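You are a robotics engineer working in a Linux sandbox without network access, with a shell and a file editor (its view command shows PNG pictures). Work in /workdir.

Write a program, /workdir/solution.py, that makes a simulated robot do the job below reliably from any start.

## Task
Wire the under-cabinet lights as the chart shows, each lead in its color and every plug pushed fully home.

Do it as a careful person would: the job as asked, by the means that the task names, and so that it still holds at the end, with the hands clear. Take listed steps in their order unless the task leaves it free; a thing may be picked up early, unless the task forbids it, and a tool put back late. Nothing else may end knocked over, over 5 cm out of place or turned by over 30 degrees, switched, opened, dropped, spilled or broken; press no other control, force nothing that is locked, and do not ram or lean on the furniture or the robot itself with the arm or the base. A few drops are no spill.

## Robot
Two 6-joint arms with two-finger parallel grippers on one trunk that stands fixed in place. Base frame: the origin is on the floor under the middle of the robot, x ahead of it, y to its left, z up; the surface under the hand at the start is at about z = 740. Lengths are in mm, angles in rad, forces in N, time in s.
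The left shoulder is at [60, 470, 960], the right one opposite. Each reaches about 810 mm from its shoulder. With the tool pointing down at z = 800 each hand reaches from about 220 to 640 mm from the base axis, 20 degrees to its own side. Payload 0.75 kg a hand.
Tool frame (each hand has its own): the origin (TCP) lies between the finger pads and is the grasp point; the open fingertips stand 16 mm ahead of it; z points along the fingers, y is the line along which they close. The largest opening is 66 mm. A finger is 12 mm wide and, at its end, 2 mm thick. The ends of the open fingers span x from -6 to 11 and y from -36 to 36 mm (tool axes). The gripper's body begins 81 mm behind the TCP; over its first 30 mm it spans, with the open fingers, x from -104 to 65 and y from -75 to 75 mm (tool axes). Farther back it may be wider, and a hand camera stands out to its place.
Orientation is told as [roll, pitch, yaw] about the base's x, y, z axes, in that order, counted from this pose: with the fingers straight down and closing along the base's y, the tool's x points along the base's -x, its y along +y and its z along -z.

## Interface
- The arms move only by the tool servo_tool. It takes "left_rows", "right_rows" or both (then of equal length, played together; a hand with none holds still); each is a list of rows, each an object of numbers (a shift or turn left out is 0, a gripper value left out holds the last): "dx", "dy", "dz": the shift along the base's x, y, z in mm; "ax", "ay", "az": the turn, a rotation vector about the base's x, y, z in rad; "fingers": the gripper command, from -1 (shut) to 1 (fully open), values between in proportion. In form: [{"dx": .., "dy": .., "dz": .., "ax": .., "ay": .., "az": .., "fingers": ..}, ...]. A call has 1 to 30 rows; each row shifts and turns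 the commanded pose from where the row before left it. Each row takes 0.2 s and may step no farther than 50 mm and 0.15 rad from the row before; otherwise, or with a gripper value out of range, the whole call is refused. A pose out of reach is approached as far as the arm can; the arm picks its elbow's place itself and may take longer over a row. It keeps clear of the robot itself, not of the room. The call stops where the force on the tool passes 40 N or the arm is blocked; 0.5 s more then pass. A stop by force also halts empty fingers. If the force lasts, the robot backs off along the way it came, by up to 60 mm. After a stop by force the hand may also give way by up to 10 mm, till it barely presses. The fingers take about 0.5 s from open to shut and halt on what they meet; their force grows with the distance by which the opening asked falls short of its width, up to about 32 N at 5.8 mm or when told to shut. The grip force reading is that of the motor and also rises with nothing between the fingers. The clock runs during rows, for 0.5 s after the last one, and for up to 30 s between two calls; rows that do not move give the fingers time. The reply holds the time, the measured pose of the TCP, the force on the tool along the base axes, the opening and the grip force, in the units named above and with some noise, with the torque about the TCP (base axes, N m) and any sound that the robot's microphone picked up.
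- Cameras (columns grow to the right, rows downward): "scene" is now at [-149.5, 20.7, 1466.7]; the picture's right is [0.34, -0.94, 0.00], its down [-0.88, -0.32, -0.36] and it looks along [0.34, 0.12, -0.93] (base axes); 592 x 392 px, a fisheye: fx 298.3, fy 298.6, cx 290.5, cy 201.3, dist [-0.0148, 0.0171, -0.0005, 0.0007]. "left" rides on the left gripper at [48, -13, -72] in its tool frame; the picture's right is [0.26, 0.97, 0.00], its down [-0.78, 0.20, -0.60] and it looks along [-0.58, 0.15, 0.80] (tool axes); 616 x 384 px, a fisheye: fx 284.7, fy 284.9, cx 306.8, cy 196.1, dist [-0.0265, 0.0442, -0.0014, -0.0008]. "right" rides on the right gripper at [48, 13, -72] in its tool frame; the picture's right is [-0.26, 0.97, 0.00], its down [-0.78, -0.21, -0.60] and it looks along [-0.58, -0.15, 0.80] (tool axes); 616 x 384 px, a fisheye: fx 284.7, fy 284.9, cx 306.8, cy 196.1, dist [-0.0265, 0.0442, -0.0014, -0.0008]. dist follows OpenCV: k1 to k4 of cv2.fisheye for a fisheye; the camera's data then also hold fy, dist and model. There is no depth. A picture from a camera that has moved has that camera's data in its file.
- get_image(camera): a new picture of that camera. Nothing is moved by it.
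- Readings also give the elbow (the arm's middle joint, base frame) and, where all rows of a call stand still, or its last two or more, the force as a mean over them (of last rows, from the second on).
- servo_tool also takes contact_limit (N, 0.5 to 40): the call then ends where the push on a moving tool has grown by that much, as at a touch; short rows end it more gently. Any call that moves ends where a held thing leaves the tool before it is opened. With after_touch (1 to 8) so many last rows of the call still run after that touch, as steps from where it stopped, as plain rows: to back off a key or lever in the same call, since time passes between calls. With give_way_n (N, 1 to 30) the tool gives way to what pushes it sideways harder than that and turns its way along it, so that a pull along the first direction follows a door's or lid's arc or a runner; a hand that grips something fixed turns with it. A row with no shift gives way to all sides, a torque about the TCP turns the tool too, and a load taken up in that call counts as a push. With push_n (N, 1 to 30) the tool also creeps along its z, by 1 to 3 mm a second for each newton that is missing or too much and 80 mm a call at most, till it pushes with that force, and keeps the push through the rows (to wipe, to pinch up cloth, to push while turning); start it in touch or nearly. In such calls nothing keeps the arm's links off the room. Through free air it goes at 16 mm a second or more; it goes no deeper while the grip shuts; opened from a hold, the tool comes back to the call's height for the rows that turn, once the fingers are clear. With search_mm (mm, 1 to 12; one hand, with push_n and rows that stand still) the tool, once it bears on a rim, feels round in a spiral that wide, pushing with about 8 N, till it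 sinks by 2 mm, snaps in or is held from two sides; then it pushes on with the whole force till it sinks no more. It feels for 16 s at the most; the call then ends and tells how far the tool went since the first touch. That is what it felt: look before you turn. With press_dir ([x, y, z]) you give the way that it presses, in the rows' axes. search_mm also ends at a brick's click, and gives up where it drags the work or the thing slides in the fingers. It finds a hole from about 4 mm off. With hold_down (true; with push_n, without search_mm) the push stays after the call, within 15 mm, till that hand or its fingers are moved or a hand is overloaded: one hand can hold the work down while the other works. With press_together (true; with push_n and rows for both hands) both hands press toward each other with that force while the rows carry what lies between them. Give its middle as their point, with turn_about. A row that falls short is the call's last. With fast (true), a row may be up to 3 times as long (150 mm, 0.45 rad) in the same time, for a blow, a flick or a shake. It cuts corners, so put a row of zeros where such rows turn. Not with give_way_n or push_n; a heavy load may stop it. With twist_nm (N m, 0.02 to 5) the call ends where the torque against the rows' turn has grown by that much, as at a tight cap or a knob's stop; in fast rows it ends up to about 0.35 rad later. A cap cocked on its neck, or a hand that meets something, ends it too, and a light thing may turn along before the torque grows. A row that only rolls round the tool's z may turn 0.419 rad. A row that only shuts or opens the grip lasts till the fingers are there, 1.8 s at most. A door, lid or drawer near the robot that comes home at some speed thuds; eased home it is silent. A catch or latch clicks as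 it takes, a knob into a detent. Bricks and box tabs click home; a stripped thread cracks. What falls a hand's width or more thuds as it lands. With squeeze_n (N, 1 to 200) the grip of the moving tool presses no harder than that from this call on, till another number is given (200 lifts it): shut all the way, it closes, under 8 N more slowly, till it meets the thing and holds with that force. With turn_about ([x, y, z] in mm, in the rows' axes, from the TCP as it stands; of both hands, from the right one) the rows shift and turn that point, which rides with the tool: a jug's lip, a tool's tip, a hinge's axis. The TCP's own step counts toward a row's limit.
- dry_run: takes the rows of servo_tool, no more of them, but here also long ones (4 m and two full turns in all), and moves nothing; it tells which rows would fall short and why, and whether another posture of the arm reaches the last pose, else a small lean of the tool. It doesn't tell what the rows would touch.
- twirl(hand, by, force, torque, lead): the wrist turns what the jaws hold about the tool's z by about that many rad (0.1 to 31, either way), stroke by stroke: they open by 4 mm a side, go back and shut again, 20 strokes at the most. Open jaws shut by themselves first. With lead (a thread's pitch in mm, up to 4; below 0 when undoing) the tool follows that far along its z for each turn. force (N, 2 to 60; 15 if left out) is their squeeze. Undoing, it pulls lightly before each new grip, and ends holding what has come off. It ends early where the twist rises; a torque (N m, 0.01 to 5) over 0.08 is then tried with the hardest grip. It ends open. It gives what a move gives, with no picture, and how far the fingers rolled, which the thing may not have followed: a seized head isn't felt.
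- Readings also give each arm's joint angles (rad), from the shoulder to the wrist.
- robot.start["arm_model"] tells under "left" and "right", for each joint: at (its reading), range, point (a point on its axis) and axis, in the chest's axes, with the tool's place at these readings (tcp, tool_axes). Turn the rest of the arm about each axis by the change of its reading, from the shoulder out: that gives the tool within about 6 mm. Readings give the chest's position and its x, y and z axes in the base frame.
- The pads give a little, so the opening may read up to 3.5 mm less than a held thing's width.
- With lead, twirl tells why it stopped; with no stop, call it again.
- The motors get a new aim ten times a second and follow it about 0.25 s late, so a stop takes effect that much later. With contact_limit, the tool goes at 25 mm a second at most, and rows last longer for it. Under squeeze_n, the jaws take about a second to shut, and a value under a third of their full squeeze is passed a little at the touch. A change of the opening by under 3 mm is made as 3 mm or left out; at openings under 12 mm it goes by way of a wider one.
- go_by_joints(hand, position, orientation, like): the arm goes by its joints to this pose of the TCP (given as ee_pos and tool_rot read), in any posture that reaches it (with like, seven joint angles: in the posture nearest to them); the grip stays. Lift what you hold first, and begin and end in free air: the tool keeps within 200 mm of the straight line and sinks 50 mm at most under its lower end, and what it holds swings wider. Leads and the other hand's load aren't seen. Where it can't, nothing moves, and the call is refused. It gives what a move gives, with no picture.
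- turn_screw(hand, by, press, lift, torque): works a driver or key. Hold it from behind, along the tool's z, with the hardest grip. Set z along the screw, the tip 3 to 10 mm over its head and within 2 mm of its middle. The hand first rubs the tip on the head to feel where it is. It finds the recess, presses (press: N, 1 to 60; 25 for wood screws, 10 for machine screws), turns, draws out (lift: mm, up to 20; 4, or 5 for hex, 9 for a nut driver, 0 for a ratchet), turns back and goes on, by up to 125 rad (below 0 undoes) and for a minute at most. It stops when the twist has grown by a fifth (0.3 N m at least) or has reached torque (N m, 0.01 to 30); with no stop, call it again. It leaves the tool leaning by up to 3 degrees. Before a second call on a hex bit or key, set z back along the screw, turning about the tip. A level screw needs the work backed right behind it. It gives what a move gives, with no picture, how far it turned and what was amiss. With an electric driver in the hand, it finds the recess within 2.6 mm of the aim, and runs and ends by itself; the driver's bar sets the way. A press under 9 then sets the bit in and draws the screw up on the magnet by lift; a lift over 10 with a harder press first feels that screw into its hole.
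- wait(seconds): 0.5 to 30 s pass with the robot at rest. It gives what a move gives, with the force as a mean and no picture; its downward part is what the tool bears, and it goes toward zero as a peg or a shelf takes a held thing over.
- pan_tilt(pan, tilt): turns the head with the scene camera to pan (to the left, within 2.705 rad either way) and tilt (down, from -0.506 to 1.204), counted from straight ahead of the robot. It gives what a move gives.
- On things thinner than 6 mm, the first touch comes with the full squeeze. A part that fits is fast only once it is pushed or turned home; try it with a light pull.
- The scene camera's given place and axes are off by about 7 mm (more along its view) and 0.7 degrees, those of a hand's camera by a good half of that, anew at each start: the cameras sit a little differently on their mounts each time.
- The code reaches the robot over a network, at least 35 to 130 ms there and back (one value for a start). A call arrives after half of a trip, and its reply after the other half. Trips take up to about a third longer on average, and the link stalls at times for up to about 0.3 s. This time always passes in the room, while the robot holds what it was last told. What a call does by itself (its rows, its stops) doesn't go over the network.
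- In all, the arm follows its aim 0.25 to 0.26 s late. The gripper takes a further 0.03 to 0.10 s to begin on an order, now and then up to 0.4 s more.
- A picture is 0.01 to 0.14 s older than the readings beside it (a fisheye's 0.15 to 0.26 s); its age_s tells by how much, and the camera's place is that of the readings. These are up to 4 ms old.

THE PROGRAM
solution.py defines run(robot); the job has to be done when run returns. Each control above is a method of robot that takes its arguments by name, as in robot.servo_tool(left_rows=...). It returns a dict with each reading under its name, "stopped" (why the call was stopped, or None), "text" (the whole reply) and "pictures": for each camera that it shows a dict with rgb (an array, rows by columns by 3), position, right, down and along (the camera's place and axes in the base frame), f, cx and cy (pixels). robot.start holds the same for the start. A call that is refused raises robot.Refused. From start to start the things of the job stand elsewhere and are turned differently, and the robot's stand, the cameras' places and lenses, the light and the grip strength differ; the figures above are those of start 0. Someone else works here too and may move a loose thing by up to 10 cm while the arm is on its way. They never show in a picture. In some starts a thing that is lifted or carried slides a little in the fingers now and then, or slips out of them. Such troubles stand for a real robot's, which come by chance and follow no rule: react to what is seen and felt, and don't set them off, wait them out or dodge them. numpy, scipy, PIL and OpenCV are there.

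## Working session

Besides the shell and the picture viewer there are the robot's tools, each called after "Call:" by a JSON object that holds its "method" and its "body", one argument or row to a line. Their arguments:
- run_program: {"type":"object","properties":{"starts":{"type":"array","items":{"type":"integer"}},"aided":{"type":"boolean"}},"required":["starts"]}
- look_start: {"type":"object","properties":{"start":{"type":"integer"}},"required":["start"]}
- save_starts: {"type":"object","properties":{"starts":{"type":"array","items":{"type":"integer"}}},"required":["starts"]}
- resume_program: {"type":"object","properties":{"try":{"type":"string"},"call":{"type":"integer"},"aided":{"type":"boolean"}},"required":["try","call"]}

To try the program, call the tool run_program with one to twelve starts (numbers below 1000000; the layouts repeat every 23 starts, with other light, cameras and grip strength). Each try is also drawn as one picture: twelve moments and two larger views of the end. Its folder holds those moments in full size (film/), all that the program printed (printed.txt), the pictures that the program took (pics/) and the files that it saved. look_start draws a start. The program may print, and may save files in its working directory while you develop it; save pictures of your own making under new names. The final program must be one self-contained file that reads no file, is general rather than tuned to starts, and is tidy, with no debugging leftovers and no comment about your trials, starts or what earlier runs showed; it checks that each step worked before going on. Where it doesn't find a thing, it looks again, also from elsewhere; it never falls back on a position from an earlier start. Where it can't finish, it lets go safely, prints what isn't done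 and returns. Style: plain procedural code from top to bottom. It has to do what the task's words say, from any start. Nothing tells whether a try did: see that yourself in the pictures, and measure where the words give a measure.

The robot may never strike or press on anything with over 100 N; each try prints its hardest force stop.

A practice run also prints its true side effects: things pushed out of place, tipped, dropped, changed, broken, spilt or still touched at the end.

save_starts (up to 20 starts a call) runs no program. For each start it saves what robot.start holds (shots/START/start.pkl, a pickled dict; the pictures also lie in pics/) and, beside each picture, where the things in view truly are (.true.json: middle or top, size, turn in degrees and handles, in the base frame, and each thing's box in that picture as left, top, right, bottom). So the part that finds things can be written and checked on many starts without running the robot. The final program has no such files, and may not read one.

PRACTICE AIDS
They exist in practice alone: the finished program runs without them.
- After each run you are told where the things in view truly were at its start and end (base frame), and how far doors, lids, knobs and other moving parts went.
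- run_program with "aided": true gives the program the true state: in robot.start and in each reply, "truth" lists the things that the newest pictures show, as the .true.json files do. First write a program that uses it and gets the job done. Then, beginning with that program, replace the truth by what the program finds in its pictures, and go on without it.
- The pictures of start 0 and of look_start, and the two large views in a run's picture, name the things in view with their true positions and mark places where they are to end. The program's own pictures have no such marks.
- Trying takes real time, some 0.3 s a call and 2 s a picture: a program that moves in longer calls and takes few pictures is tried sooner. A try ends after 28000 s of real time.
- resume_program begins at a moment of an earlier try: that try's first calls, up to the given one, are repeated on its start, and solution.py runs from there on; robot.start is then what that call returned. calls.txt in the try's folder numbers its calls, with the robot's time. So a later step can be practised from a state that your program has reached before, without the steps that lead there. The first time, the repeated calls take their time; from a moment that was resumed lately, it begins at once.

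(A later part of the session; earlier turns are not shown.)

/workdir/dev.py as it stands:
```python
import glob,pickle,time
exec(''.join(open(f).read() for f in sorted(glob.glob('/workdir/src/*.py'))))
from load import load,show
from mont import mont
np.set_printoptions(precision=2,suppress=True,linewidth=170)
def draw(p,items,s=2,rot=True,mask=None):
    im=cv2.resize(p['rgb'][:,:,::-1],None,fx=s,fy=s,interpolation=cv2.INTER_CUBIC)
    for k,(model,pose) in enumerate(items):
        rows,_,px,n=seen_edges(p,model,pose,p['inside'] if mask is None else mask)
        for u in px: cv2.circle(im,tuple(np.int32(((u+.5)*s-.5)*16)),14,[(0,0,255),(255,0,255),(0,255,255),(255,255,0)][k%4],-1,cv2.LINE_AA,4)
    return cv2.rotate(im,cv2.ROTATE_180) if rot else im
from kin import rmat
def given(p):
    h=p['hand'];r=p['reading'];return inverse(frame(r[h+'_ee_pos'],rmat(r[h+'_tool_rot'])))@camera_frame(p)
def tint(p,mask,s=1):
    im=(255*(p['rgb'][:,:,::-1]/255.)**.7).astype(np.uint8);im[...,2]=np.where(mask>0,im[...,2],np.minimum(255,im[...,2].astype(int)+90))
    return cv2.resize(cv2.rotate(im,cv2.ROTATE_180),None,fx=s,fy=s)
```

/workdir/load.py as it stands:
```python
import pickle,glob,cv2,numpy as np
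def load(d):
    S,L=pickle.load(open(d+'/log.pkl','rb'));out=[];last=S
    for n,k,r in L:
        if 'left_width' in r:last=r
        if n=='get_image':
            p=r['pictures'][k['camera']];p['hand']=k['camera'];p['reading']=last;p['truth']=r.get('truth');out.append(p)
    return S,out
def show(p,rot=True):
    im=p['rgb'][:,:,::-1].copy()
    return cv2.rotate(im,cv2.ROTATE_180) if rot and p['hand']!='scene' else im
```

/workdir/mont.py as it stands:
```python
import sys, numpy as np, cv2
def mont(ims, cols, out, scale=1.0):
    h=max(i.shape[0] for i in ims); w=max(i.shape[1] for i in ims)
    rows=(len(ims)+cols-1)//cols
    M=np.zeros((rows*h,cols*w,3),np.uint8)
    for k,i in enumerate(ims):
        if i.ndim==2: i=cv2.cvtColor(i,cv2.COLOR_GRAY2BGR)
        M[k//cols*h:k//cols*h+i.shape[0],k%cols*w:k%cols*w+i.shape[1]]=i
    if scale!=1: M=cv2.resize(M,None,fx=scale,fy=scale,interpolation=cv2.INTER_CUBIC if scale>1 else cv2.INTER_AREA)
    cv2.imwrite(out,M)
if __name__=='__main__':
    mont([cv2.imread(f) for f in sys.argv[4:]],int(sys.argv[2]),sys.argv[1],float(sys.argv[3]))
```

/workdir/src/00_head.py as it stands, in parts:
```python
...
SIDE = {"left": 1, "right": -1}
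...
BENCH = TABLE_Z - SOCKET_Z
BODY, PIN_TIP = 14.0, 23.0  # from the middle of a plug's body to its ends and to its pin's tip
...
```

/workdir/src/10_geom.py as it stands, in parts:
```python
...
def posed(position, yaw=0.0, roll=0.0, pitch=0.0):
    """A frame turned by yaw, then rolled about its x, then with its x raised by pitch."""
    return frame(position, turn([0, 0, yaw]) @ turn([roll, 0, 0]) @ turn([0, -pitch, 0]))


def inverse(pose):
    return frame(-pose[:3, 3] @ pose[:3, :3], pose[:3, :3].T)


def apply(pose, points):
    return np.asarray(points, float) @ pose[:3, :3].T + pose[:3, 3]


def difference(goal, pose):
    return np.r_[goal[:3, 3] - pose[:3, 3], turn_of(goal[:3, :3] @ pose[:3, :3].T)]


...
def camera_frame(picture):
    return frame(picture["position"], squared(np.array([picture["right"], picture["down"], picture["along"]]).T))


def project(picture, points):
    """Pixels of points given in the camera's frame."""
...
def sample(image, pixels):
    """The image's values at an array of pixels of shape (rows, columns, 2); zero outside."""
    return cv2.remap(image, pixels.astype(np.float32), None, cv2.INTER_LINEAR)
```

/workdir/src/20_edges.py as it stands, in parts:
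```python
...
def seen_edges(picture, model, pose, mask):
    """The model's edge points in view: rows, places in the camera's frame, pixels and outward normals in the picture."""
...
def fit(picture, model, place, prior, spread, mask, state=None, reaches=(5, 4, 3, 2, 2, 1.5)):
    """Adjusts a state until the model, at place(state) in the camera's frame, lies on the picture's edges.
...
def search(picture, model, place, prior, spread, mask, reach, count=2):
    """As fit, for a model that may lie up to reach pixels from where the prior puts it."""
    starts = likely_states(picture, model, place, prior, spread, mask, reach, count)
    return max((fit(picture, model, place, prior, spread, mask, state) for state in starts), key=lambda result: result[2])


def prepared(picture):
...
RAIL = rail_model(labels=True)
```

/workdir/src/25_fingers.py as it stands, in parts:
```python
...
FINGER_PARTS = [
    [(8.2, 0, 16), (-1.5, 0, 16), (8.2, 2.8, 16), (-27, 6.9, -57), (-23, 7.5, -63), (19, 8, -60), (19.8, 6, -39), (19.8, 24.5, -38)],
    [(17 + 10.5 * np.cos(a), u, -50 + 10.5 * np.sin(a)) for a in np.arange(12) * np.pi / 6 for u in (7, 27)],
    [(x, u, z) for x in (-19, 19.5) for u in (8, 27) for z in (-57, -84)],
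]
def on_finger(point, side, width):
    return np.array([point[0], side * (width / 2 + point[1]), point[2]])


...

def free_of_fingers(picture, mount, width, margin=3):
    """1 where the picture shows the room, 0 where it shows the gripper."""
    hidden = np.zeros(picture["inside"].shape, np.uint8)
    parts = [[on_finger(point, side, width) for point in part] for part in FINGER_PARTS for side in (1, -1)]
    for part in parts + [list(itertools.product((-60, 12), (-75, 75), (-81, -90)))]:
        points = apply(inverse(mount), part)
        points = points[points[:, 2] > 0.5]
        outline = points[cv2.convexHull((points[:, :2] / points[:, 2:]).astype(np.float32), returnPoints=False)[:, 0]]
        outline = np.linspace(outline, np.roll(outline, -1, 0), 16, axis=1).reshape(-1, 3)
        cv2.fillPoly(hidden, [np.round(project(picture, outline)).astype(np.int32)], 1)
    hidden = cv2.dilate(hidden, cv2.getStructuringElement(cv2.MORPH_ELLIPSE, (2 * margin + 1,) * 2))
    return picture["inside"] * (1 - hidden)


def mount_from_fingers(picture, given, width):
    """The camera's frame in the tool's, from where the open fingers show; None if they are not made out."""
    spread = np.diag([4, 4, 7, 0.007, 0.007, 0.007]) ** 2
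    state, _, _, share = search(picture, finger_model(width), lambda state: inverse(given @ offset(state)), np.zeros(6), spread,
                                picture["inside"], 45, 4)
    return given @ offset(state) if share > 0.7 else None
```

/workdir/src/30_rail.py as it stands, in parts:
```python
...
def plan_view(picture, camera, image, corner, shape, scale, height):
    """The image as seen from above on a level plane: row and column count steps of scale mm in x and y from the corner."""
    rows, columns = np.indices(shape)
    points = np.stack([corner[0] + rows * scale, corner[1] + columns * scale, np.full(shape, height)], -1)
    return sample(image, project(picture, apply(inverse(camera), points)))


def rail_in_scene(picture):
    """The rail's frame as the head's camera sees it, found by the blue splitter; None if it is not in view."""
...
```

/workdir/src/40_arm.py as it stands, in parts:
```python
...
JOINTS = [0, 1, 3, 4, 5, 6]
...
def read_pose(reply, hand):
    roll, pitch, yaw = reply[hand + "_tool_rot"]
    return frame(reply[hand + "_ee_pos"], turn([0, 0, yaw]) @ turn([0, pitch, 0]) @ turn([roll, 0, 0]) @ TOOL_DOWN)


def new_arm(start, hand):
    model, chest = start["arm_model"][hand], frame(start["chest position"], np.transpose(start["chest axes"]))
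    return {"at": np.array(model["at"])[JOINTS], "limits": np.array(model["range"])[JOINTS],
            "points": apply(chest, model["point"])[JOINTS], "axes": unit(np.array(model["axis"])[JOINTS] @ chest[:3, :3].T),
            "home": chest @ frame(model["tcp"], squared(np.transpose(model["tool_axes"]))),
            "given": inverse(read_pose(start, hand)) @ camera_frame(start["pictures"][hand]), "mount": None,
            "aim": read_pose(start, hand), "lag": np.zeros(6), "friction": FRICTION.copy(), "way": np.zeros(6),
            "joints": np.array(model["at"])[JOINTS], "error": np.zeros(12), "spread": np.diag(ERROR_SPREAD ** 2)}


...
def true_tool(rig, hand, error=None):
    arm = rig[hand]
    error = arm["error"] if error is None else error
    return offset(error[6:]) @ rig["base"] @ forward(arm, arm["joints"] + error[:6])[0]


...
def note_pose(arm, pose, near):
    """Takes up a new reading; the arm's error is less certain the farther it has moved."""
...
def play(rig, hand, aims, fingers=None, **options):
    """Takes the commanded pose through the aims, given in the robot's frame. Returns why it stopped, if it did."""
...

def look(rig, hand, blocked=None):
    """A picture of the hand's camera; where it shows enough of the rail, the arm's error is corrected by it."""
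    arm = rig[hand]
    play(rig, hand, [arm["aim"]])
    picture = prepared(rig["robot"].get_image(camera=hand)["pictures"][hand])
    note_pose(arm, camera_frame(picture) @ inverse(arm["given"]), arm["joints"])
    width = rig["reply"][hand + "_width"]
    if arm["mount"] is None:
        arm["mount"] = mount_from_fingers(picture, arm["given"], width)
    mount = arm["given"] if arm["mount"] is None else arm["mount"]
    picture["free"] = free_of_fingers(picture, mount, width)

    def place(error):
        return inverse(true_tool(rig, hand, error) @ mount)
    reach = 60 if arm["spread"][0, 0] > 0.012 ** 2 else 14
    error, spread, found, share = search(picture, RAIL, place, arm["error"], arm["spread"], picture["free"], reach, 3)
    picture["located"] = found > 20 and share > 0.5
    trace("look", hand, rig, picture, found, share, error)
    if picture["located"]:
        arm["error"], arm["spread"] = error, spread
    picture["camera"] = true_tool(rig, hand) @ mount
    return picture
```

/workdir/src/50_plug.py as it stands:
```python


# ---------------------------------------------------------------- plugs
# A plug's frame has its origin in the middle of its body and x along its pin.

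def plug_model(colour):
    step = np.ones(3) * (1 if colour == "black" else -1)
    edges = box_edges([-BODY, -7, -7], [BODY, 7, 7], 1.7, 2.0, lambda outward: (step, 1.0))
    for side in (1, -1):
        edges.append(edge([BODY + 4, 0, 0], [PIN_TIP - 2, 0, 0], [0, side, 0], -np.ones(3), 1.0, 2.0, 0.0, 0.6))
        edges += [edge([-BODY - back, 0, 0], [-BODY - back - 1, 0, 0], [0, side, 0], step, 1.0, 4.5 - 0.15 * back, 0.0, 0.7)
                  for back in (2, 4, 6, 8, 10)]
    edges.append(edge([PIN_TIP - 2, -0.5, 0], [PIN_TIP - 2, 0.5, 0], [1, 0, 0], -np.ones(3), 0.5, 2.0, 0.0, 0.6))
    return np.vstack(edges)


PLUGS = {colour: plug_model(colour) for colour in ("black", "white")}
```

Call:
{"method": "run_program", "body": {
  "starts": [0],
  "aided": true
}}

```text
start 0: the program ran to its end; ended at 69 s after 76 calls; force stops 0; side effects: none; picture: runs/009_start0/film.png
truly, at the start (base frame, mm): black lead middle [235.0, 291.0, 743.0]; black plug middle [299.0, 387.0, 747.0], turned -57.0 degrees; black plug middle [343.0, 308.0, 747.0], turned -57.0 degrees; black lead middle [288.0, 206.0, 743.0]; black plug middle [403.0, 229.0, 747.0], turned -100.0 degrees; black plug middle [373.0, 143.0, 747.0], turned -100.0 degrees; white lead middle [273.0, 70.0, 743.0]; white plug middle [380.0, 92.0, 747.0], turned -99.0 degrees; white plug middle [368.0, 16.0, 747.0], turned -99.0 degrees; white lead middle [261.0, -27.0, 743.0]; white plug middle [375.0, -40.0, 747.0], turned -118.0 degrees; white plug middle [322.0, -113.0, 747.0], turned -118.0 degrees; white lead middle [295.0, -276.0, 743.0]; white plug middle [399.0, -227.0, 747.0], turned -88.0 degrees; white plug middle [398.0, -317.0, 747.0], turned -88.0 degrees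; wiring chart middle [714.0, 58.0, 873.0], turned -88.0 degrees
truly, at the end (base frame, mm): black lead middle [235.0, 291.0, 743.0]; black plug middle [299.0, 387.0, 747.0], turned -57.0 degrees; black plug middle [343.0, 308.0, 747.0], turned -57.0 degrees; black lead middle [288.0, 206.0, 743.0]; black plug middle [403.0, 229.0, 747.0], turned -100.0 degrees; black plug middle [373.0, 143.0, 747.0], turned -100.0 degrees; white lead middle [273.0, 70.0, 743.0]; white plug middle [380.0, 92.0, 747.0], turned -99.0 degrees; white plug middle [368.0, 16.0, 747.0], turned -99.0 degrees; white lead middle [261.0, -27.0, 743.0]; white plug middle [375.0, -40.0, 747.0], turned -118.0 degrees; white plug middle [322.0, -113.0, 747.0], turned -118.0 degrees; white lead middle [342.0, -278.0, 749.0]; white plug middle [399.0, -227.0, 747.0], turned -91.0 degrees; white plug middle [475.0, -285.0, 771.0], turned -90.0 degrees; wiring chart middle [714.0, 58.0, 873.0], turned -88.0 degrees
 -0.1  0. ] [-0.2  0.1  0.2] lag [ -1.5  10.9 -14.7 -17.    2.5  19.1] fr [ 3.  19.5  6.4  1.   2.7  2. ] F [-7.5, -3.9, 2.6] 12.9 31.2
  look 58 r [ -22.5 -267.2   10.5] found 80 0.68 jump [-0.1  0.5  0.1] [ 0.1  0.  -0.1]
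push 5 59 miss [ 1.  -0.6  0.2] [-0.1  0.   0.1] lag [ -1.5  10.9 -14.7 -17.    2.5  19.1] fr [ 3.  19.5  6.4  1.   2.7  2. ] F [-14.8, -5.6, 7.4] 12.8 31.7
push 8 60 miss [ 2.8 -0.4  0.2] [-0.2 -0.1  0.2] lag [ -1.5  10.9 -14.7 -17.    2.5  19.1] fr [ 3.  19.5  6.4  1.   2.7  2. ] F [-16.9, -5.5, 10.1] 12.8 32.5
  look 62 r [ -18.5 -267.4   10.5] found 77 0.64 jump [0.  0.2 0.2] [-0. -0.  0.]
push 11 63 miss [ 3.  -0.4  0. ] [-0.  -0.1 -0. ] lag [ -1.5  10.9 -14.7 -17.    2.5  19.1] fr [ 3.  19.5  6.4  1.   2.7  2. ] F [-16.8, -4.9, 9.5] 12.8 32.3
  SOUND 64 ['heard: snap']
push 14 64 miss [ 4.1 -0.3 -0.2] [-0.1 -0.3  0. ] lag [ -1.5  10.9 -14.7 -17.    2.5  19.1] fr [ 3.  19.5  6.4  1.   2.7  2. ] F [-19.3, -4.4, 11.0] 12.8 32.3
  look 66 r [ -14.4 -267.4   10.7] found 79 0.66 jump [-0.1  0.1  0. ] [-0.  0. -0.]
push 17 67 miss [ 6.7 -0.4 -0.1] [ 0.3 -0.8  0.1] lag [ -1.5  10.9 -14.7 -17.    2.5  19.1] fr [ 3.  19.5  6.4  1.   2.7  2. ] F [-28.5, -8.9, 18.6] 12.8 32.0
push 20 68 miss [ 9.4 -0.1  0.3] [ 0.6 -1.3 -0.2] lag [ -1.5  10.9 -14.7 -17.    2.5  19.1] fr [ 3.  19.5  6.4  1.   2.7  2. ] F [-31.9, -8.7, 22.2] 12.9 32.3
  look 70 r [ -14.  -267.5   10.3] found 78 0.65 jump [-0.  -0.2 -0.1] [-0.  0. -0.]
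clock: 64.7
left_ee_pos: [237.5, 431.3, 943.3]
left_tool_rot: [-0.009, -0.017, 0.002]
left_contact_force: [-1.2, 0.0, 0.6]
left_mean force: [-0.98, 0.73, 0.01]
left_torque: [-0.04, 0.03, 0.03]
left_width: 66.0
left_finger_force: 0.0
left_joint angles: [0.209, -0.539, 0.0, 2.468, 0.005, 1.196, 0.208]
left_elbow: [-40.9, 491.1, 1247.9]
right_ee_pos: [469.5, -283.2, 783.3]
right_tool_rot: [0.038, -0.328, -0.064]
right_contact_force: [-3.4, -0.3, 3.4]
right_mean force: [-3.51, -0.67, 3.7]
right_torque: [0.07, -0.08, 0.07]
right_width: 12.8
right_finger_force: 32.2
right_joint angles: [0.489, 0.485, 0.0, 1.936, -0.325, 0.44, 0.822]
right_elbow: [229.9, -380.1, 1198.1]
right joints allow a turn about the tool's z of: [2.269, -3.84]
chest position: [-0.1, -0.0, 960.0]
chest axes: [[1.0, 0.0, 0.0002], [0.0, 1.0, 0.0], [-0.0002, 0.0, 1.0]]
head pan, tilt: [-0.002, 0.85]
  look 73 r [ -13.7 -267.5   10.4] found 64 0.61 jump [ 0.  -0.  -0.1] [-0.  0. -0.]
  look 76 r [ -41.9 -266.    66.8] found 92 0.69 jump [-0.4 -0.2 -0.5] [-0.   0.1 -0.1]
```

```bash
cd /workdir; head -50 runs/009_start0/printed.txt | cut -c1-200; cat > t5.py <<'E'
from dev import *
import sys
S,P=load(sys.argv[1])
a,b=int(sys.argv[2]),int(sys.argv[3])
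mont([show(p)[:340,100:516] for p in P[a:b]],4,'v/a.png',1.2)
E
python3 t5.py runs/009_start0 4 20
```

```text
[492.8 -13.5 772. ]
  look 7 r [-215.1 -200.5  134.8] found 117 0.87 jump [ 8.1 -0.5 -0.4] [-2.5 -0.6  2.5]
  look 10 r [-219.4  -60.   134.5] found 268 0.83 jump [ 2.   0.3 -1.2] [-0.  -0.1 -0. ]
  look 13 r [-220.4 -242.8  139.5] found 110 0.86 jump [-0.4  0.1  0.5] [0.  0.1 0. ]
above 14 miss [ 4.4  2.6 -3.5] [-0.5 -0.5 -0.2] lag [  0.1  21.9  -6.  -30.  -10.6  30. ] fr [ 2.2 20.2  5.1  3.2  6.4  6.4] F [1.5, 2.5, 4.8] 66.0 0.1
above 15 miss [2.5 2.  2.5] [-0.2 -0.5 -0.2] lag [  5.   21.3 -12.  -30.   -3.9  30. ] fr [ 3.8 20.   7.   3.2  4.3  6.4] F [-7.9, -5.4, 3.7] 66.0 0.1
above 16 miss [-1.2 -1.7 -1. ] [-0.1  0.3 -0.1] lag [  2.9  21.4  -9.6 -27.3  -4.   26.9] fr [ 3.1 20.   6.2  2.4  4.3  5.5] F [-0.6, -1.9, -8.4] 66.0 0.0
  look 18 r [-118.5 -302.6   47.9] found 63 0.96 jump [ 2.5 -0.3  0.6] [-0.1 -0.  -0.1]
plug [ -92.4 -301.1    0. ] [5.  3.4 0. ] 46.500000000000014 0.8333333333333334
above 19 miss [3.2 0.9 2.7] [-0.  -0.7 -0.3] lag [  4.4  19.2 -13.4 -30.   -0.7  30. ] fr [ 2.7 19.3  7.4  3.2  3.2  6.4] F [-8.8, -2.8, 4.8] 32.0 0.0
above 20 miss [-0.2 -1.2 -1.1] [-0.4  0.1 -0.2] lag [  4.6  21.5 -14.  -30.    2.9  30. ] fr [ 2.7 18.6  7.6  3.2  4.3  6.4] F [1.9, -1.5, -7.2] 32.0 0.0
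above 21 miss [1.1 0.3 0.7] [ 0.2 -0.2  0.1] lag [  4.6  20.6 -14.4 -30.    0.3  28.8] fr [ 2.7 18.4  7.7  3.2  3.5  6. ] F [-6.4, -6.0, 3.7] 32.0 0.1
  look 23 r [-104.1 -300.7   10.1] found 53 0.94 jump [ 0.5 -0.   0.3] [-0.  -0.  -0.1]
plug [ -92.4 -300.9    0. ] [-0.   0.2 -0. ] 47.000000000000014 0.8422939068100359
low 24 miss [ 1.6 -0.8  1.5] [-0.1 -0.2 -0.4] lag [  3.8  18.8 -16.6 -30.    4.8  30. ] fr [ 3.  17.8  8.   3.2  2.2  6.4] F [-7.2, -2.6, 5.9] 32.0 0.0
down 25 miss [-0.4  0.3 -0.9] [-0.2 -0.  -0.1] lag [  3.8  18.8 -16.6 -30.    4.8  30. ] fr [ 3.  17.8  8.   3.2  2.2  6.4] F [-9.4, -3.0, 12.1] 32.0 0.0
  look 27 r [ -93.  -300.2  -13.7] found 53 0.91 jump [0.1 0.4 0.1] [-0. -0.  0.]
12.9
shut 28 miss [-2.   4.5 -0.8] [ 0.2 -0.1  0.4] lag [  3.8  18.8 -16.6 -30.    4.8  30. ] fr [ 3.  17.8  8.   3.2  2.2  6.4] F [-8.3, -5.1, 12.3] 12.9 32.0
  look 30 r [ -91.6 -305.1  -13.9] found 1 0.51 jump [-0.2 -0.3 -0. ] [-0.1  0.   0.1]
up 31 miss [-1.7 -1.3  1.5] [ 0.  -0.2 -0.6] lag [  4.9  13.1 -11.1 -30.    5.9  30. ] fr [ 3.3 19.6  6.3  1.   2.5  2. ] F [-1.1, -1.2, -8.5] 12.9 31.5
  look 33 r [ -92.2 -298.5   20. ] found 6 0.27 jump [-0.6  0.4 -0.2] [0.1 0.  0.1]
front 34 miss [2.5 1.2 1.9] [ 0.2 -0.1 -0.5] lag [  4.5  12.8 -17.2 -23.8  10.2  29.1] fr [ 3.2 19.5  8.   1.   3.8  2. ] F [-6.2, -6.7, 4.0] 12.9 32.3
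front 35 miss [-1.   0.  -0.7] [0.2 0.1 0.2] lag [  4.5  12.8 -14.4 -21.6   5.9  26.3] fr [ 3.2 19.5  7.1  1.7  2.5  2.9] F [-6.6, -5.9, 0.0] 12.9 31.8
front 36 miss [0.5 0.2 0.6] [ 0.2  0.  -0.3] lag [  4.5  12.8 -15.3 -17.7   6.3  25.1] fr [ 3.2 19.5  6.8  2.9  2.4  3.2] F [3.5, 2.9, 2.2] 12.9 32.4
  look 38 r [ -75.4 -268.1    9.4] found 54 0.90 jump [ 0.2 -0.1 -0.1] [-0.1  0.   0.2]
front 39 miss [ 1.5 -0.9  1.5] [ 0.  -0.4 -0.1] lag [  3.   10.7 -14.6 -26.1   4.6  30. ] fr [ 3.6 18.8  6.6  1.   2.   2. ] F [-8.2, -4.7, 2.2] 12.9 31.9
front 40 miss [-0.4  0.1  0.5] [ 0.2  0.1 -0.2] lag [  2.4   9.2 -13.9 -19.3   4.5  25.6] fr [ 3.8 19.3  6.8  1.   2.   2. ] F [8.8, 6.4, -6.5] 12.9 32.0
front 41 miss [ 0.   1.1 -0.6] [0.2 0.1 0. ] lag [  2.9  10.7 -15.1 -15.7   4.5  23.1] fr [ 3.7 18.8  6.4  2.1  2.   2.8] F [9.3, 7.3, -7.2] 12.9 31.8
  look 43 r [ -49.  -267.9   11.2] found 60 0.86 jump [ 0.1  0.9 -0.1] [ 0.4 -0.1 -0.1]
front 44 miss [2.  0.2 0.6] [-0.6 -0.   0.2] lag [  4.   13.4 -22.3 -20.5  13.1  23.5] fr [ 3.3 19.6  8.   1.   4.7  2.6] F [-8.9, -5.2, 2.4] 12.8 31.8
front 45 miss [-0.9  0.6 -0.2] [ 0.2 -0.3  0.2] lag [  5.3  12.  -17.6 -26.    6.4  23.5] fr [ 3.7 19.2  6.6  2.7  2.6  2.6] F [-8.6, -5.8, 2.4] 12.8 31.8
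front 46 miss [ 0.9 -0.2  0.8] [ 0.4  0.1 -0.5] lag [  2.9  11.  -19.  -17.1   6.5  19.9] fr [ 3.  19.5  6.1  1.   2.6  2. ] F [9.5, 5.0, -7.8] 12.8 32.3
  look 48 r [ -32.9 -266.9   10.3] found 81 0.85 jump [0.5 0.3 0.2] [ 0.1 -0.1  0. ]
front 49 miss [ 0.1 -1.8 -0.6] [-0.  0.  0.] lag [  0.2  11.1 -17.2 -17.3   4.6  17.7] fr [ 3.8 19.5  5.6  1.   2.   2.7] F [-9.4, -5.5, 2.3] 12.8 32.1
front 50 miss [-1.  -0.4 -0.4] [-0.  0.  0.] lag [  0.6  11.1 -14.7 -17.3   3.5  20.1] fr [ 3.6 19.5  6.4  1.   2.4  2. ] F [-0.1, 1.1, 0.2] 12.8 32.5
front 51 miss [-0.5  0.7 -0.1] [0.1 0.  0.1] lag [  0.6  10.9 -14.1 -15.4   2.2  18.9] fr [ 3.6 19.5  6.6  1.   2.8  2. ] F [8.5, 4.8, -6.3] 12.8 32.4
front 52 miss [ 1.1 -1.3  0.4] [-0.1 -0.1 -0.1] lag [ -1.5  10.9 -14.7 -17.    2.5  19.1] fr [ 3.  19.5  6.4  1.   2.7  2. ] F [4.3, 2.1, 3.0] 12.8 31.8
  look 54 r [ -29.5 -266.6   10. ] found 86 0.87 jump [ 0.1 -0.   0. ] [ 0. -0. -0.]
push -1 55 miss [1.2 1.2 2.6] [-0.1 -0.5 -0.1] lag [ -1.5  10.9 -14.7 -17.    2.5  19.1] fr [ 3.  19.5  6.4  1.   2.7  2. ] F [-8.8, -4.0, 3.8] 12.8 31.3
push 2 56 miss [ 0.7 -0.1  0. ] [-0.2  0.1  0.2] lag [ -1.5  10.9 -14.7 -17.    2.5  19.1] fr [ 3.  19.5  6.4  1.   2.7  2. ] F [-7.5, -3.9, 2.6] 12.9 31.2
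  look 58 r [ -22.5 -267.2   10.5] found 80 0.68 jump [-0.1  0.5  0.1] [ 0.1  0.  -0.1]
push 5 59 miss [ 1.  -0.6  0.2] [-0.1  0.   0.1] lag [ -1.5  10.9 -14.7 -17.    2.5  19.1] fr [ 3.  19.5  6.4  1.   2.7  2. ] F [-14.8, -5.6, 7.4] 12.8 31.7
push 8 60 miss [ 2.8 -0.4  0.2] [-0.2 -0.1  0.2] lag [ -1.5  10.9 -14.7 -17.    2.5  19.1] fr [ 3.  19.5  6.4  1.   2.7  2. ] F [-16.9, -5.5, 10.1] 12.8 32.5
  look 62 r [ -18.5 -267.4   10.5] found 77 0.64 jump [0.  0.2 0.2] [-0. -0.  0.]
push 11 63 miss [ 3.  -0.4  0. ] [-0.  -0.1 -0. ] lag [ -1.5  10.9 -14.7 -17.    2.5  19.1] fr [ 3.  19.5  6.4  1.   2.7  2. ] F [-16.8, -4.9, 9.5] 12.8 32.3
  SOUND 64 ['heard: snap']
push 14 64 miss [ 4.1 -0.3 -0.2] [-0.1 -0.3  0. ] lag [ -1.5  10.9 -14.7 -17.    2.5  19.1] fr [ 3.  19.5  6.4  1.   2.7  2. ] F [-19.3, -4.4, 11.0] 12.8 32.3
  look 66 r [ -14.4 -267.4   10.7] found 79 0.66 jump [-0.1  0.1  0. ] [-0.  0. -0.]
push 17 67 miss [ 6.7 -0.4 -0.1] [ 0.3 -0.8  0.1] lag [ -1.5  10.9 -14.7 -17.    2.5  19.1] fr [ 3.  19.5  6.4  1.   2.7  2. ] F [-28.5, -8.9, 18.6] 12.8 32.0
```

View /workdir/v/a.png

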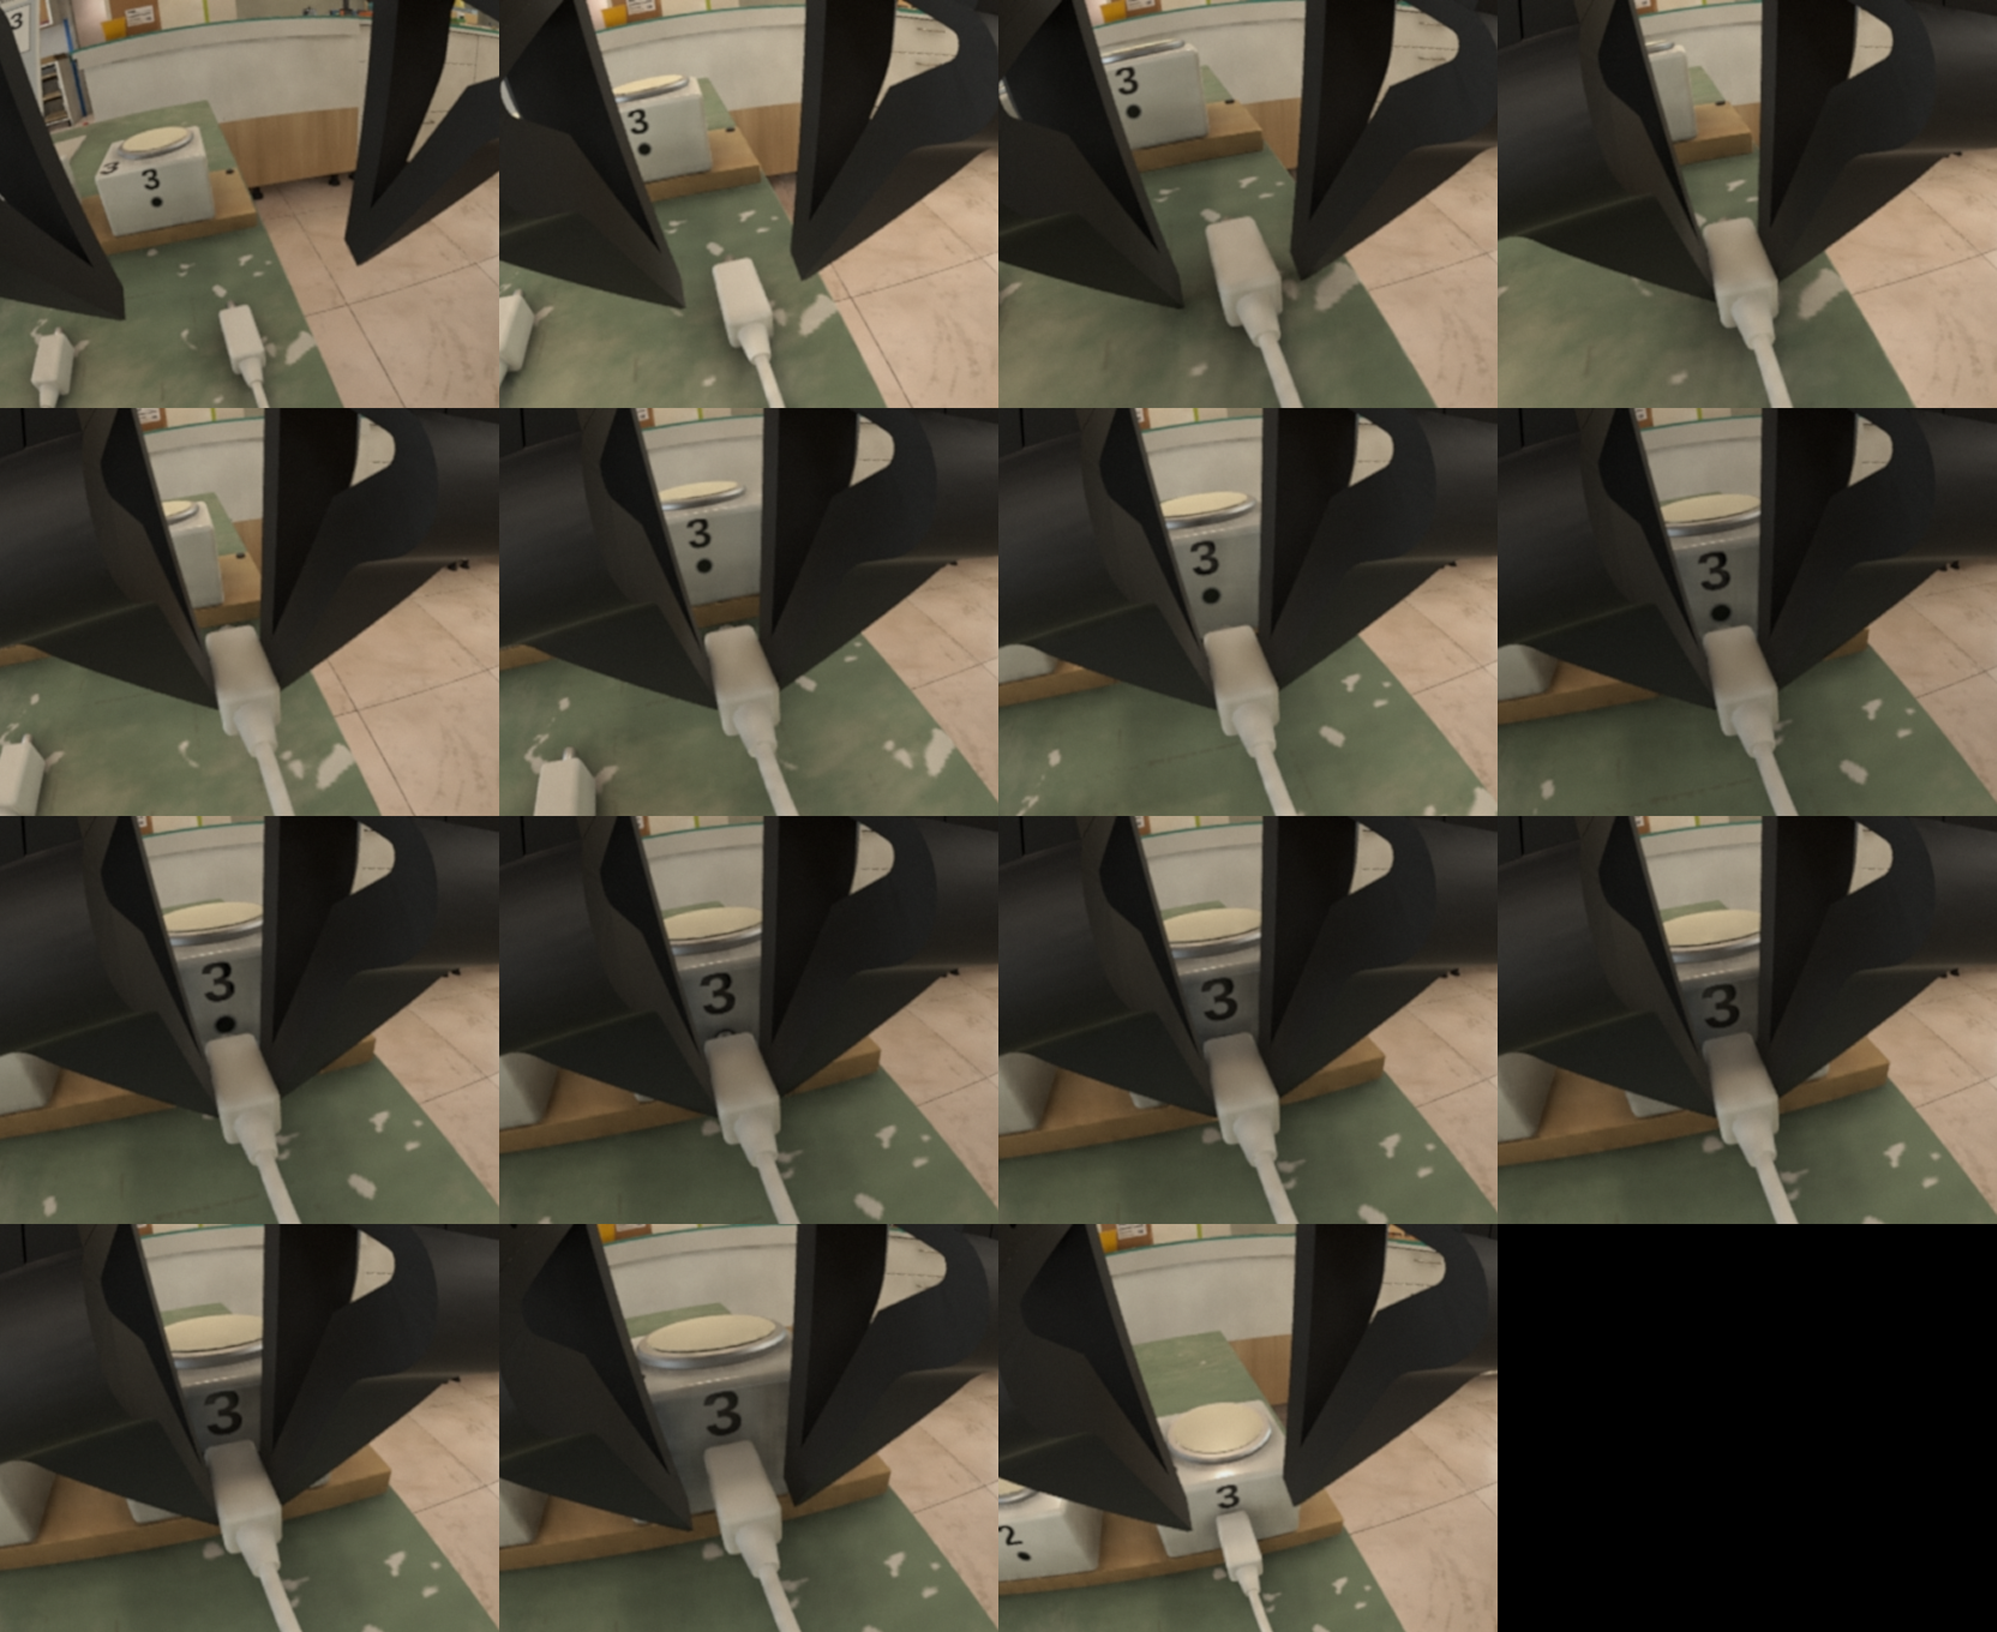

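```bash
cd /workdir
python3 - <<'E'
import pickle,numpy as np
S,L=pickle.load(open('runs/009_start0/log.pkl','rb'))
L=[l for l in L if l[0]!='look']
for i in range(54,76):
    n,k,r=L[i]
    if n=='servo_tool':
        print(i+1,r['clock'],len(k['right_rows']),r['right_ee_pos'],r['right_contact_force'],r.get('right_mean force'),[l for l in r['text'].split('\n') if not l.startswith(('left','right','chest','head pan','clock'))],r.get('heard'))
print(L[63][2].keys())
E
```

```text
55 51.6 2 [456.9, -284.0, 781.1] [-8.8, -4.0, 3.8] None [] None
56 52.8 2 [460.3, -282.7, 783.6] [-7.5, -3.9, 2.6] None [] None
57 53.6 1 [460.5, -282.7, 783.7] [-8.9, -4.2, 2.4] [-9.28, -4.82, 2.27] [] None
59 54.9 2 [463.2, -282.7, 783.3] [-14.8, -5.6, 7.4] None [] None
60 56.0 2 [464.4, -282.9, 783.4] [-16.9, -5.5, 10.1] None [] None
61 56.8 1 [464.6, -283.0, 783.4] [-14.9, -4.2, 8.4] [-16.01, -3.83, 9.18] [] None
63 58.1 2 [467.2, -283.1, 783.3] [-16.8, -4.9, 9.5] None [] None
64 59.4 3 [469.2, -283.2, 783.5] [-19.3, -4.4, 11.0] None ['heard: snap'] snap
65 60.2 1 [469.3, -283.3, 783.5] [-19.7, -4.9, 11.5] [-19.58, -5.17, 10.97] [] None
67 61.6 3 [469.7, -283.2, 783.3] [-28.5, -8.9, 18.6] None [] None
68 63.3 4 [470.0, -283.4, 782.9] [-31.9, -8.7, 22.2] None [] None
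69 64.7 1 [469.5, -283.2, 783.3] [-3.4, -0.3, 3.4] [-3.51, -0.67, 3.7] [] None
71 66.1 2 [469.6, -283.1, 783.4] [-2.8, -1.8, 0.1] [-3.31, -1.29, 1.3] [] None
72 67.0 1 [469.7, -283.1, 783.4] [-2.5, -0.8, 0.7] [-3.49, -1.82, 0.71] [] None
74 68.2 2 [442.5, -280.6, 839.1] [10.2, 5.4, -5.6] None [] None
75 69.1 1 [441.7, -280.6, 839.5] [10.0, 5.1, -6.7] [10.12, 5.24, -6.1] [] None
dict_keys(['stopped', 'text', 'clock', 'left_ee_pos', 'left_tool_rot', 'left_contact_force', 'left_torque', 'left_width', 'left_finger_force', 'left_joint angles', 'left_elbow', 'right_ee_pos', 'right_tool_rot', 'right_contact_force', 'right_torque', 'right_width', 'right_finger_force', 'right_joint angles', 'right_elbow', "right joints allow a turn about the tool's z of", 'chest position', 'chest axes', 'head pan, tilt', 'heard', 'truth', 'pictures'])
```

```bash
cd /workdir; python3 - <<'E'
s=open('src/25_fingers.py').read()
a=s.index('def free_of_fingers');b=s.index('def mount_from')
s=s[:a]+'''def without(picture, mask, pose, solids, margin):
    """The mask less the convex solids, given by their corners in a frame that has this pose in the camera's."""
    hidden = np.zeros(mask.shape, np.uint8)
    for solid in solids:
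        points = apply(pose, solid)
        points = points[points[:, 2] > 0.5]
        if len(points) > 2:
            outline = points[cv2.convexHull((points[:, :2] / points[:, 2:]).astype(np.float32), returnPoints=False)[:, 0]]
            outline = np.linspace(outline, np.roll(outline, -1, 0), 16, axis=1).reshape(-1, 3)
            cv2.fillPoly(hidden, [np.round(project(picture, outline)).astype(np.int32)], 1)
    return mask * (1 - cv2.dilate(hidden, cv2.getStructuringElement(cv2.MORPH_ELLIPSE, (2 * margin + 1,) * 2)))


def corners(*spans):
    return np.array(list(itertools.product(*spans)), float)


def gripper_solids(width):
    fingers = [[on_finger(point, side, width) for point in part] for part in FINGER_PARTS for side in (1, -1)]
    return fingers + [corners((-60, 12), (-75, 75), (-81, -90))]


'''+s[b:]
open('src/25_fingers.py','w').write(s)
s=open('src/40_arm.py').read()
a=s.index('def look(')
s=s[:a]+'''def locate(rig, hand, picture, held=None):
    """Gives the picture its true camera. Where it shows enough of the rail, the arm's error is corrected by it."""
    arm, picture, width = rig[hand], prepared(picture), rig["reply"][hand + "_width"]
    note_pose(arm, camera_frame(picture) @ inverse(arm["given"]), arm["joints"])
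    if arm["mount"] is None:
        arm["mount"] = mount_from_fingers(picture, arm["given"], width)
    mount = arm["given"] if arm["mount"] is None else arm["mount"]

    def place(error):
        return inverse(true_tool(rig, hand, error) @ mount)
    mask = picture["free"] = without(picture, picture["inside"], inverse(mount), gripper_solids(width), 3)
    mask = without(picture, mask, place(arm["error"]), [apply(pose, PLUG_SOLID) for pose in rig["plugged"].values()], 2)
    if held is not None:
        mask = without(picture, mask, inverse(mount) @ held, [PLUG_SOLID], 3)
    reach = 60 if arm["spread"][0, 0] > 0.012 ** 2 or arm["lost"] else 14
    error, spread, found, share = search(picture, RAIL, place, arm["error"], arm["spread"], mask, reach, 3)
    picture["located"] = found > 20 and share > 0.55
    trace("look", hand, rig, picture, found, share, error)
    if picture["located"]:
        arm["error"], arm["spread"] = error, spread
    picture["camera"] = true_tool(rig, hand) @ mount
    return picture


def look(rig, hand, held=None):
    play(rig, hand, [rig[hand]["aim"]])
    return locate(rig, hand, rig["robot"].get_image(camera=hand)["pictures"][hand], held)
'''
s=s.replace('''"mount": None,''','''"mount": None, "lost": False,''')
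open('src/40_arm.py','w').write(s)
s=open('src/50_plug.py').read()
s+='''PLUG_SOLID = np.vstack([corners((-BODY, BODY), (-7, 7), (-7, 7)), corners((-BODY - 14, PIN_TIP), (-3, 3), (-3, 3))])
PLAN_CORNER, PLAN_SHAPE = np.array([-430.0, -480.0]), (440, 1100)


def lying(state):
    """The pose of a plug on the bench from x, y, heading and, if given, its lift, roll and pitch."""
    x, y, heading, lift, roll, pitch = np.r_[state, np.zeros(6 - len(state))]
    return posed([x, y, BENCH + 7 + lift], heading, roll, pitch)


def bench_view(picture):
    """Adds views from above, a pixel to the mm: what is seen, and how much lighter or darker it is than its surround."""
    def plan(image):
        return plan_view(picture, picture["camera"], image, PLAN_CORNER, PLAN_SHAPE, 1.0, BENCH + 2)
    rows, columns = np.indices(PLAN_SHAPE)
    eye = picture["camera"][:3, 3]
    steep = np.hypot(rows + PLAN_CORNER[0] - eye[0], columns + PLAN_CORNER[1] - eye[1]) < 1.7 * (eye[2] - BENCH)
    seen = (plan(picture["free"]) > 0.99) & steep
    shade = np.log(plan(picture["smooth"]) @ np.float32([0, 0.5, 0.5]) + 8)
    picture["seen"] = cv2.erode(seen.astype(np.uint8), np.ones((3, 3))).astype(np.float32)
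    for colour, sign in (("white", 1), ("black", -1)):
        level = sign * shade
        for kind, size in (("thin", 11), ("thick", 31)):
            ground = cv2.dilate(cv2.erode(np.where(seen, level, np.float32(9)), np.ones((size, size))), np.ones((size, size)))
            picture[colour, kind] = np.clip(level - ground, 0, None) * picture["seen"]
    return picture


def plug_near(picture, colour, spot):
    """The pose in which a plug lying within a few mm of the spot best suits the picture's edges, and how well."""
    view, model = inverse(picture["camera"]), PLUGS[colour]
    shifts = corners(np.arange(-9, 10, 1.5), np.arange(-9, 10, 1.5), [0])
    flow = project(picture, apply(view, shifts + [*spot, BENCH + 7])) - project(picture, apply(view, [*spot, BENCH + 7]))
    grey, options = np.log(picture["smooth"].mean(2) + 8), []
    for heading in np.arange(24) * np.pi / 12:
        rows, _, pixels, normal = seen_edges(picture, model, view @ lying([*spot, heading]), picture["free"])
        if len(rows) > 20:
            step = sample(grey, (pixels + 1.7 * normal) + flow[:, None]) - sample(grey, (pixels - 1.7 * normal) + flow[:, None])
            score = np.clip(step * np.sign(rows[:, 11]) / 0.35, -1, 1) @ rows[:, 14]
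            options.append((score.max(), np.r_[spot + shifts[score.argmax(), :2], heading]))
    starts = [state for _, state in sorted(options, key=lambda option: -option[0])[:2]]
    starts += [state + [0, 0, np.pi] for state in starts[:1]]
    fits = [fit(picture, model, lambda state: view @ lying(state), start, np.diag([4, 4, 0.2]) ** 2, picture["free"], reaches=(3, 2, 1.5))
            for start in starts]
    return max(fits, key=lambda result: result[2], default=(None, None, 0.0, 0.0))


def loose_plugs(pictures, colour):
    """The plugs of a colour that lie on the bench, the clearest first."""
    sightings = []
    for picture in pictures:
        depth = cv2.GaussianBlur(cv2.distanceTransform((picture[colour, "thick"] > 0.4).astype(np.uint8), cv2.DIST_L2, 5), (0, 0), 2)
        eye = picture["camera"][:3, 3]
        for peak in np.argwhere((depth > 4.2) & (depth == cv2.dilate(depth, np.ones((13, 13))))):
            spot = eye[:2] + (PLAN_CORNER + peak - eye[:2]) * (1 - 5 / (eye[2] - BENCH))
            if -330 < spot[0] < -8:
                state, _, found, share = plug_near(picture, colour, spot)
                if found > 22 and share > 0.5:
                    sightings.append((found * share, state))
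    plugs = []
    for worth, state in sorted(sightings, key=lambda sighting: -sighting[0]):
        same = [plug for plug in plugs if np.linalg.norm(plug["state"][:2] - state[:2]) < 12]
        if same:
            same[0]["views"].append((worth, state))
        else:
            plugs.append({"colour": colour, "state": state, "worth": worth, "views": [(worth, state)]})
    return plugs
'''
open('src/50_plug.py','w').write(s)
E
cat >> dev.py <<'E'
def trace(*a): pass
def replay8(k):
    S,P=load(f'runs/008_start{k}')
    rig={'base':inverse(rail_in_scene(prepared(P[0]))),'plugged':{},**{h:new_arm(S,h) for h in SIDE}};out=[]
    for i in (1,2,3,4,6,7,8,10):
        p=P[i];h=p['hand'];rig['reply']=p['reading'];note_pose(rig[h],read_pose(p['reading'],h),np.array(p['reading'][h+'_joint angles'])[JOINTS])
        out.append(locate(rig,h,p))
    return rig,out,P[0]['truth']
E
cat > t6.py <<'E'
from dev import *
import dev
def tr(kind,hand,rig,p,found,share,error):
    d=difference(true_tool(rig,hand,error),true_tool(rig,hand));print('%s %.0f %.2f %.1f|'%(hand[0],found,share,np.linalg.norm(d[:3])),end=' ')
dev.trace=tr
R={}
for k in (0,1,2,3,4,5,7,8,11,15,19,22):
    R[k]=replay8(k);print()
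pickle.dump(R,open('/tmp/r8.pkl','wb'))
E
python3 t6.py
```

```text
l 82 0.80 8.8| l 232 0.82 3.7| l 332 0.86 0.9| l 309 0.94 1.1| r 54 0.80 6.3| r 152 0.80 6.6| r 266 0.82 2.6| r 132 0.88 1.6| 
l 166 0.90 14.6| l 280 0.87 5.1| l 287 0.90 0.8| l 281 0.94 1.9| r 37 0.93 3.4| r 119 0.90 1.5| r 325 0.89 2.8| r 122 0.95 1.0| 
l 23 0.24 20.2| l 210 0.76 9.4| l 314 0.78 1.8| l 243 0.87 1.2| r 58 0.83 10.1| r 205 0.84 5.3| r 329 0.88 2.2| r 165 0.86 3.6| 
l 215 0.78 8.2| l 305 0.82 5.2| l 276 0.85 1.5| l 324 0.89 4.1| r 3 0.67 11.1| r 61 0.87 17.7| r 230 0.88 3.5| r 66 0.95 1.8| 
l 77 0.74 9.4| l 250 0.79 3.9| l 317 0.71 2.3| l 279 0.83 0.8| r 51 0.79 16.4| r 143 0.75 3.2| r 294 0.78 1.3| r 123 0.90 0.7| 
l 229 0.82 12.8| l 276 0.84 5.2| l 290 0.91 1.2| l 257 0.90 2.2| r 0 0.00 0.0| r 63 0.89 8.3| r 226 0.91 4.6| r 62 0.89 2.7| 
l 54 0.69 14.4| l 246 0.88 5.9| l 280 0.85 2.2| l 255 0.92 1.6| r 59 0.84 12.9| r 222 0.89 5.5| r 337 0.89 1.7| r 174 0.90 0.8| 
l 59 0.57 8.8| l 253 0.75 12.0| l 350 0.80 3.5| l 268 0.81 5.3| r 50 0.80 19.6| r 109 0.80 10.5| r 294 0.77 5.0| r 123 0.91 2.6| 
l 221 0.79 17.0| l 324 0.77 5.7| l 322 0.83 0.9| l 290 0.88 0.3| r 0 0.00 0.0| r 114 0.90 21.3| r 250 0.83 3.8| r 66 0.93 3.3| 
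l 235 0.84 16.9| l 351 0.85 5.6| l 281 0.86 1.0| l 341 0.91 3.2| r 4 0.75 10.0| r 79 0.62 14.7| r 100 0.33 9.7| r 62 0.49 4.6| 
l 43 0.75 20.6| l 223 0.80 2.1| l 331 0.79 1.1| l 246 0.87 1.4| r 116 0.92 6.2| r 240 0.81 4.0| r 329 0.87 2.3| r 229 0.92 2.0| 
l 66 0.64 11.9| l 205 0.70 7.6| l 297 0.77 0.8| l 262 0.79 1.4| r 52 0.81 6.9| r 115 0.85 3.4| r 303 0.79 2.4| r 119 0.89 0.7| 
```

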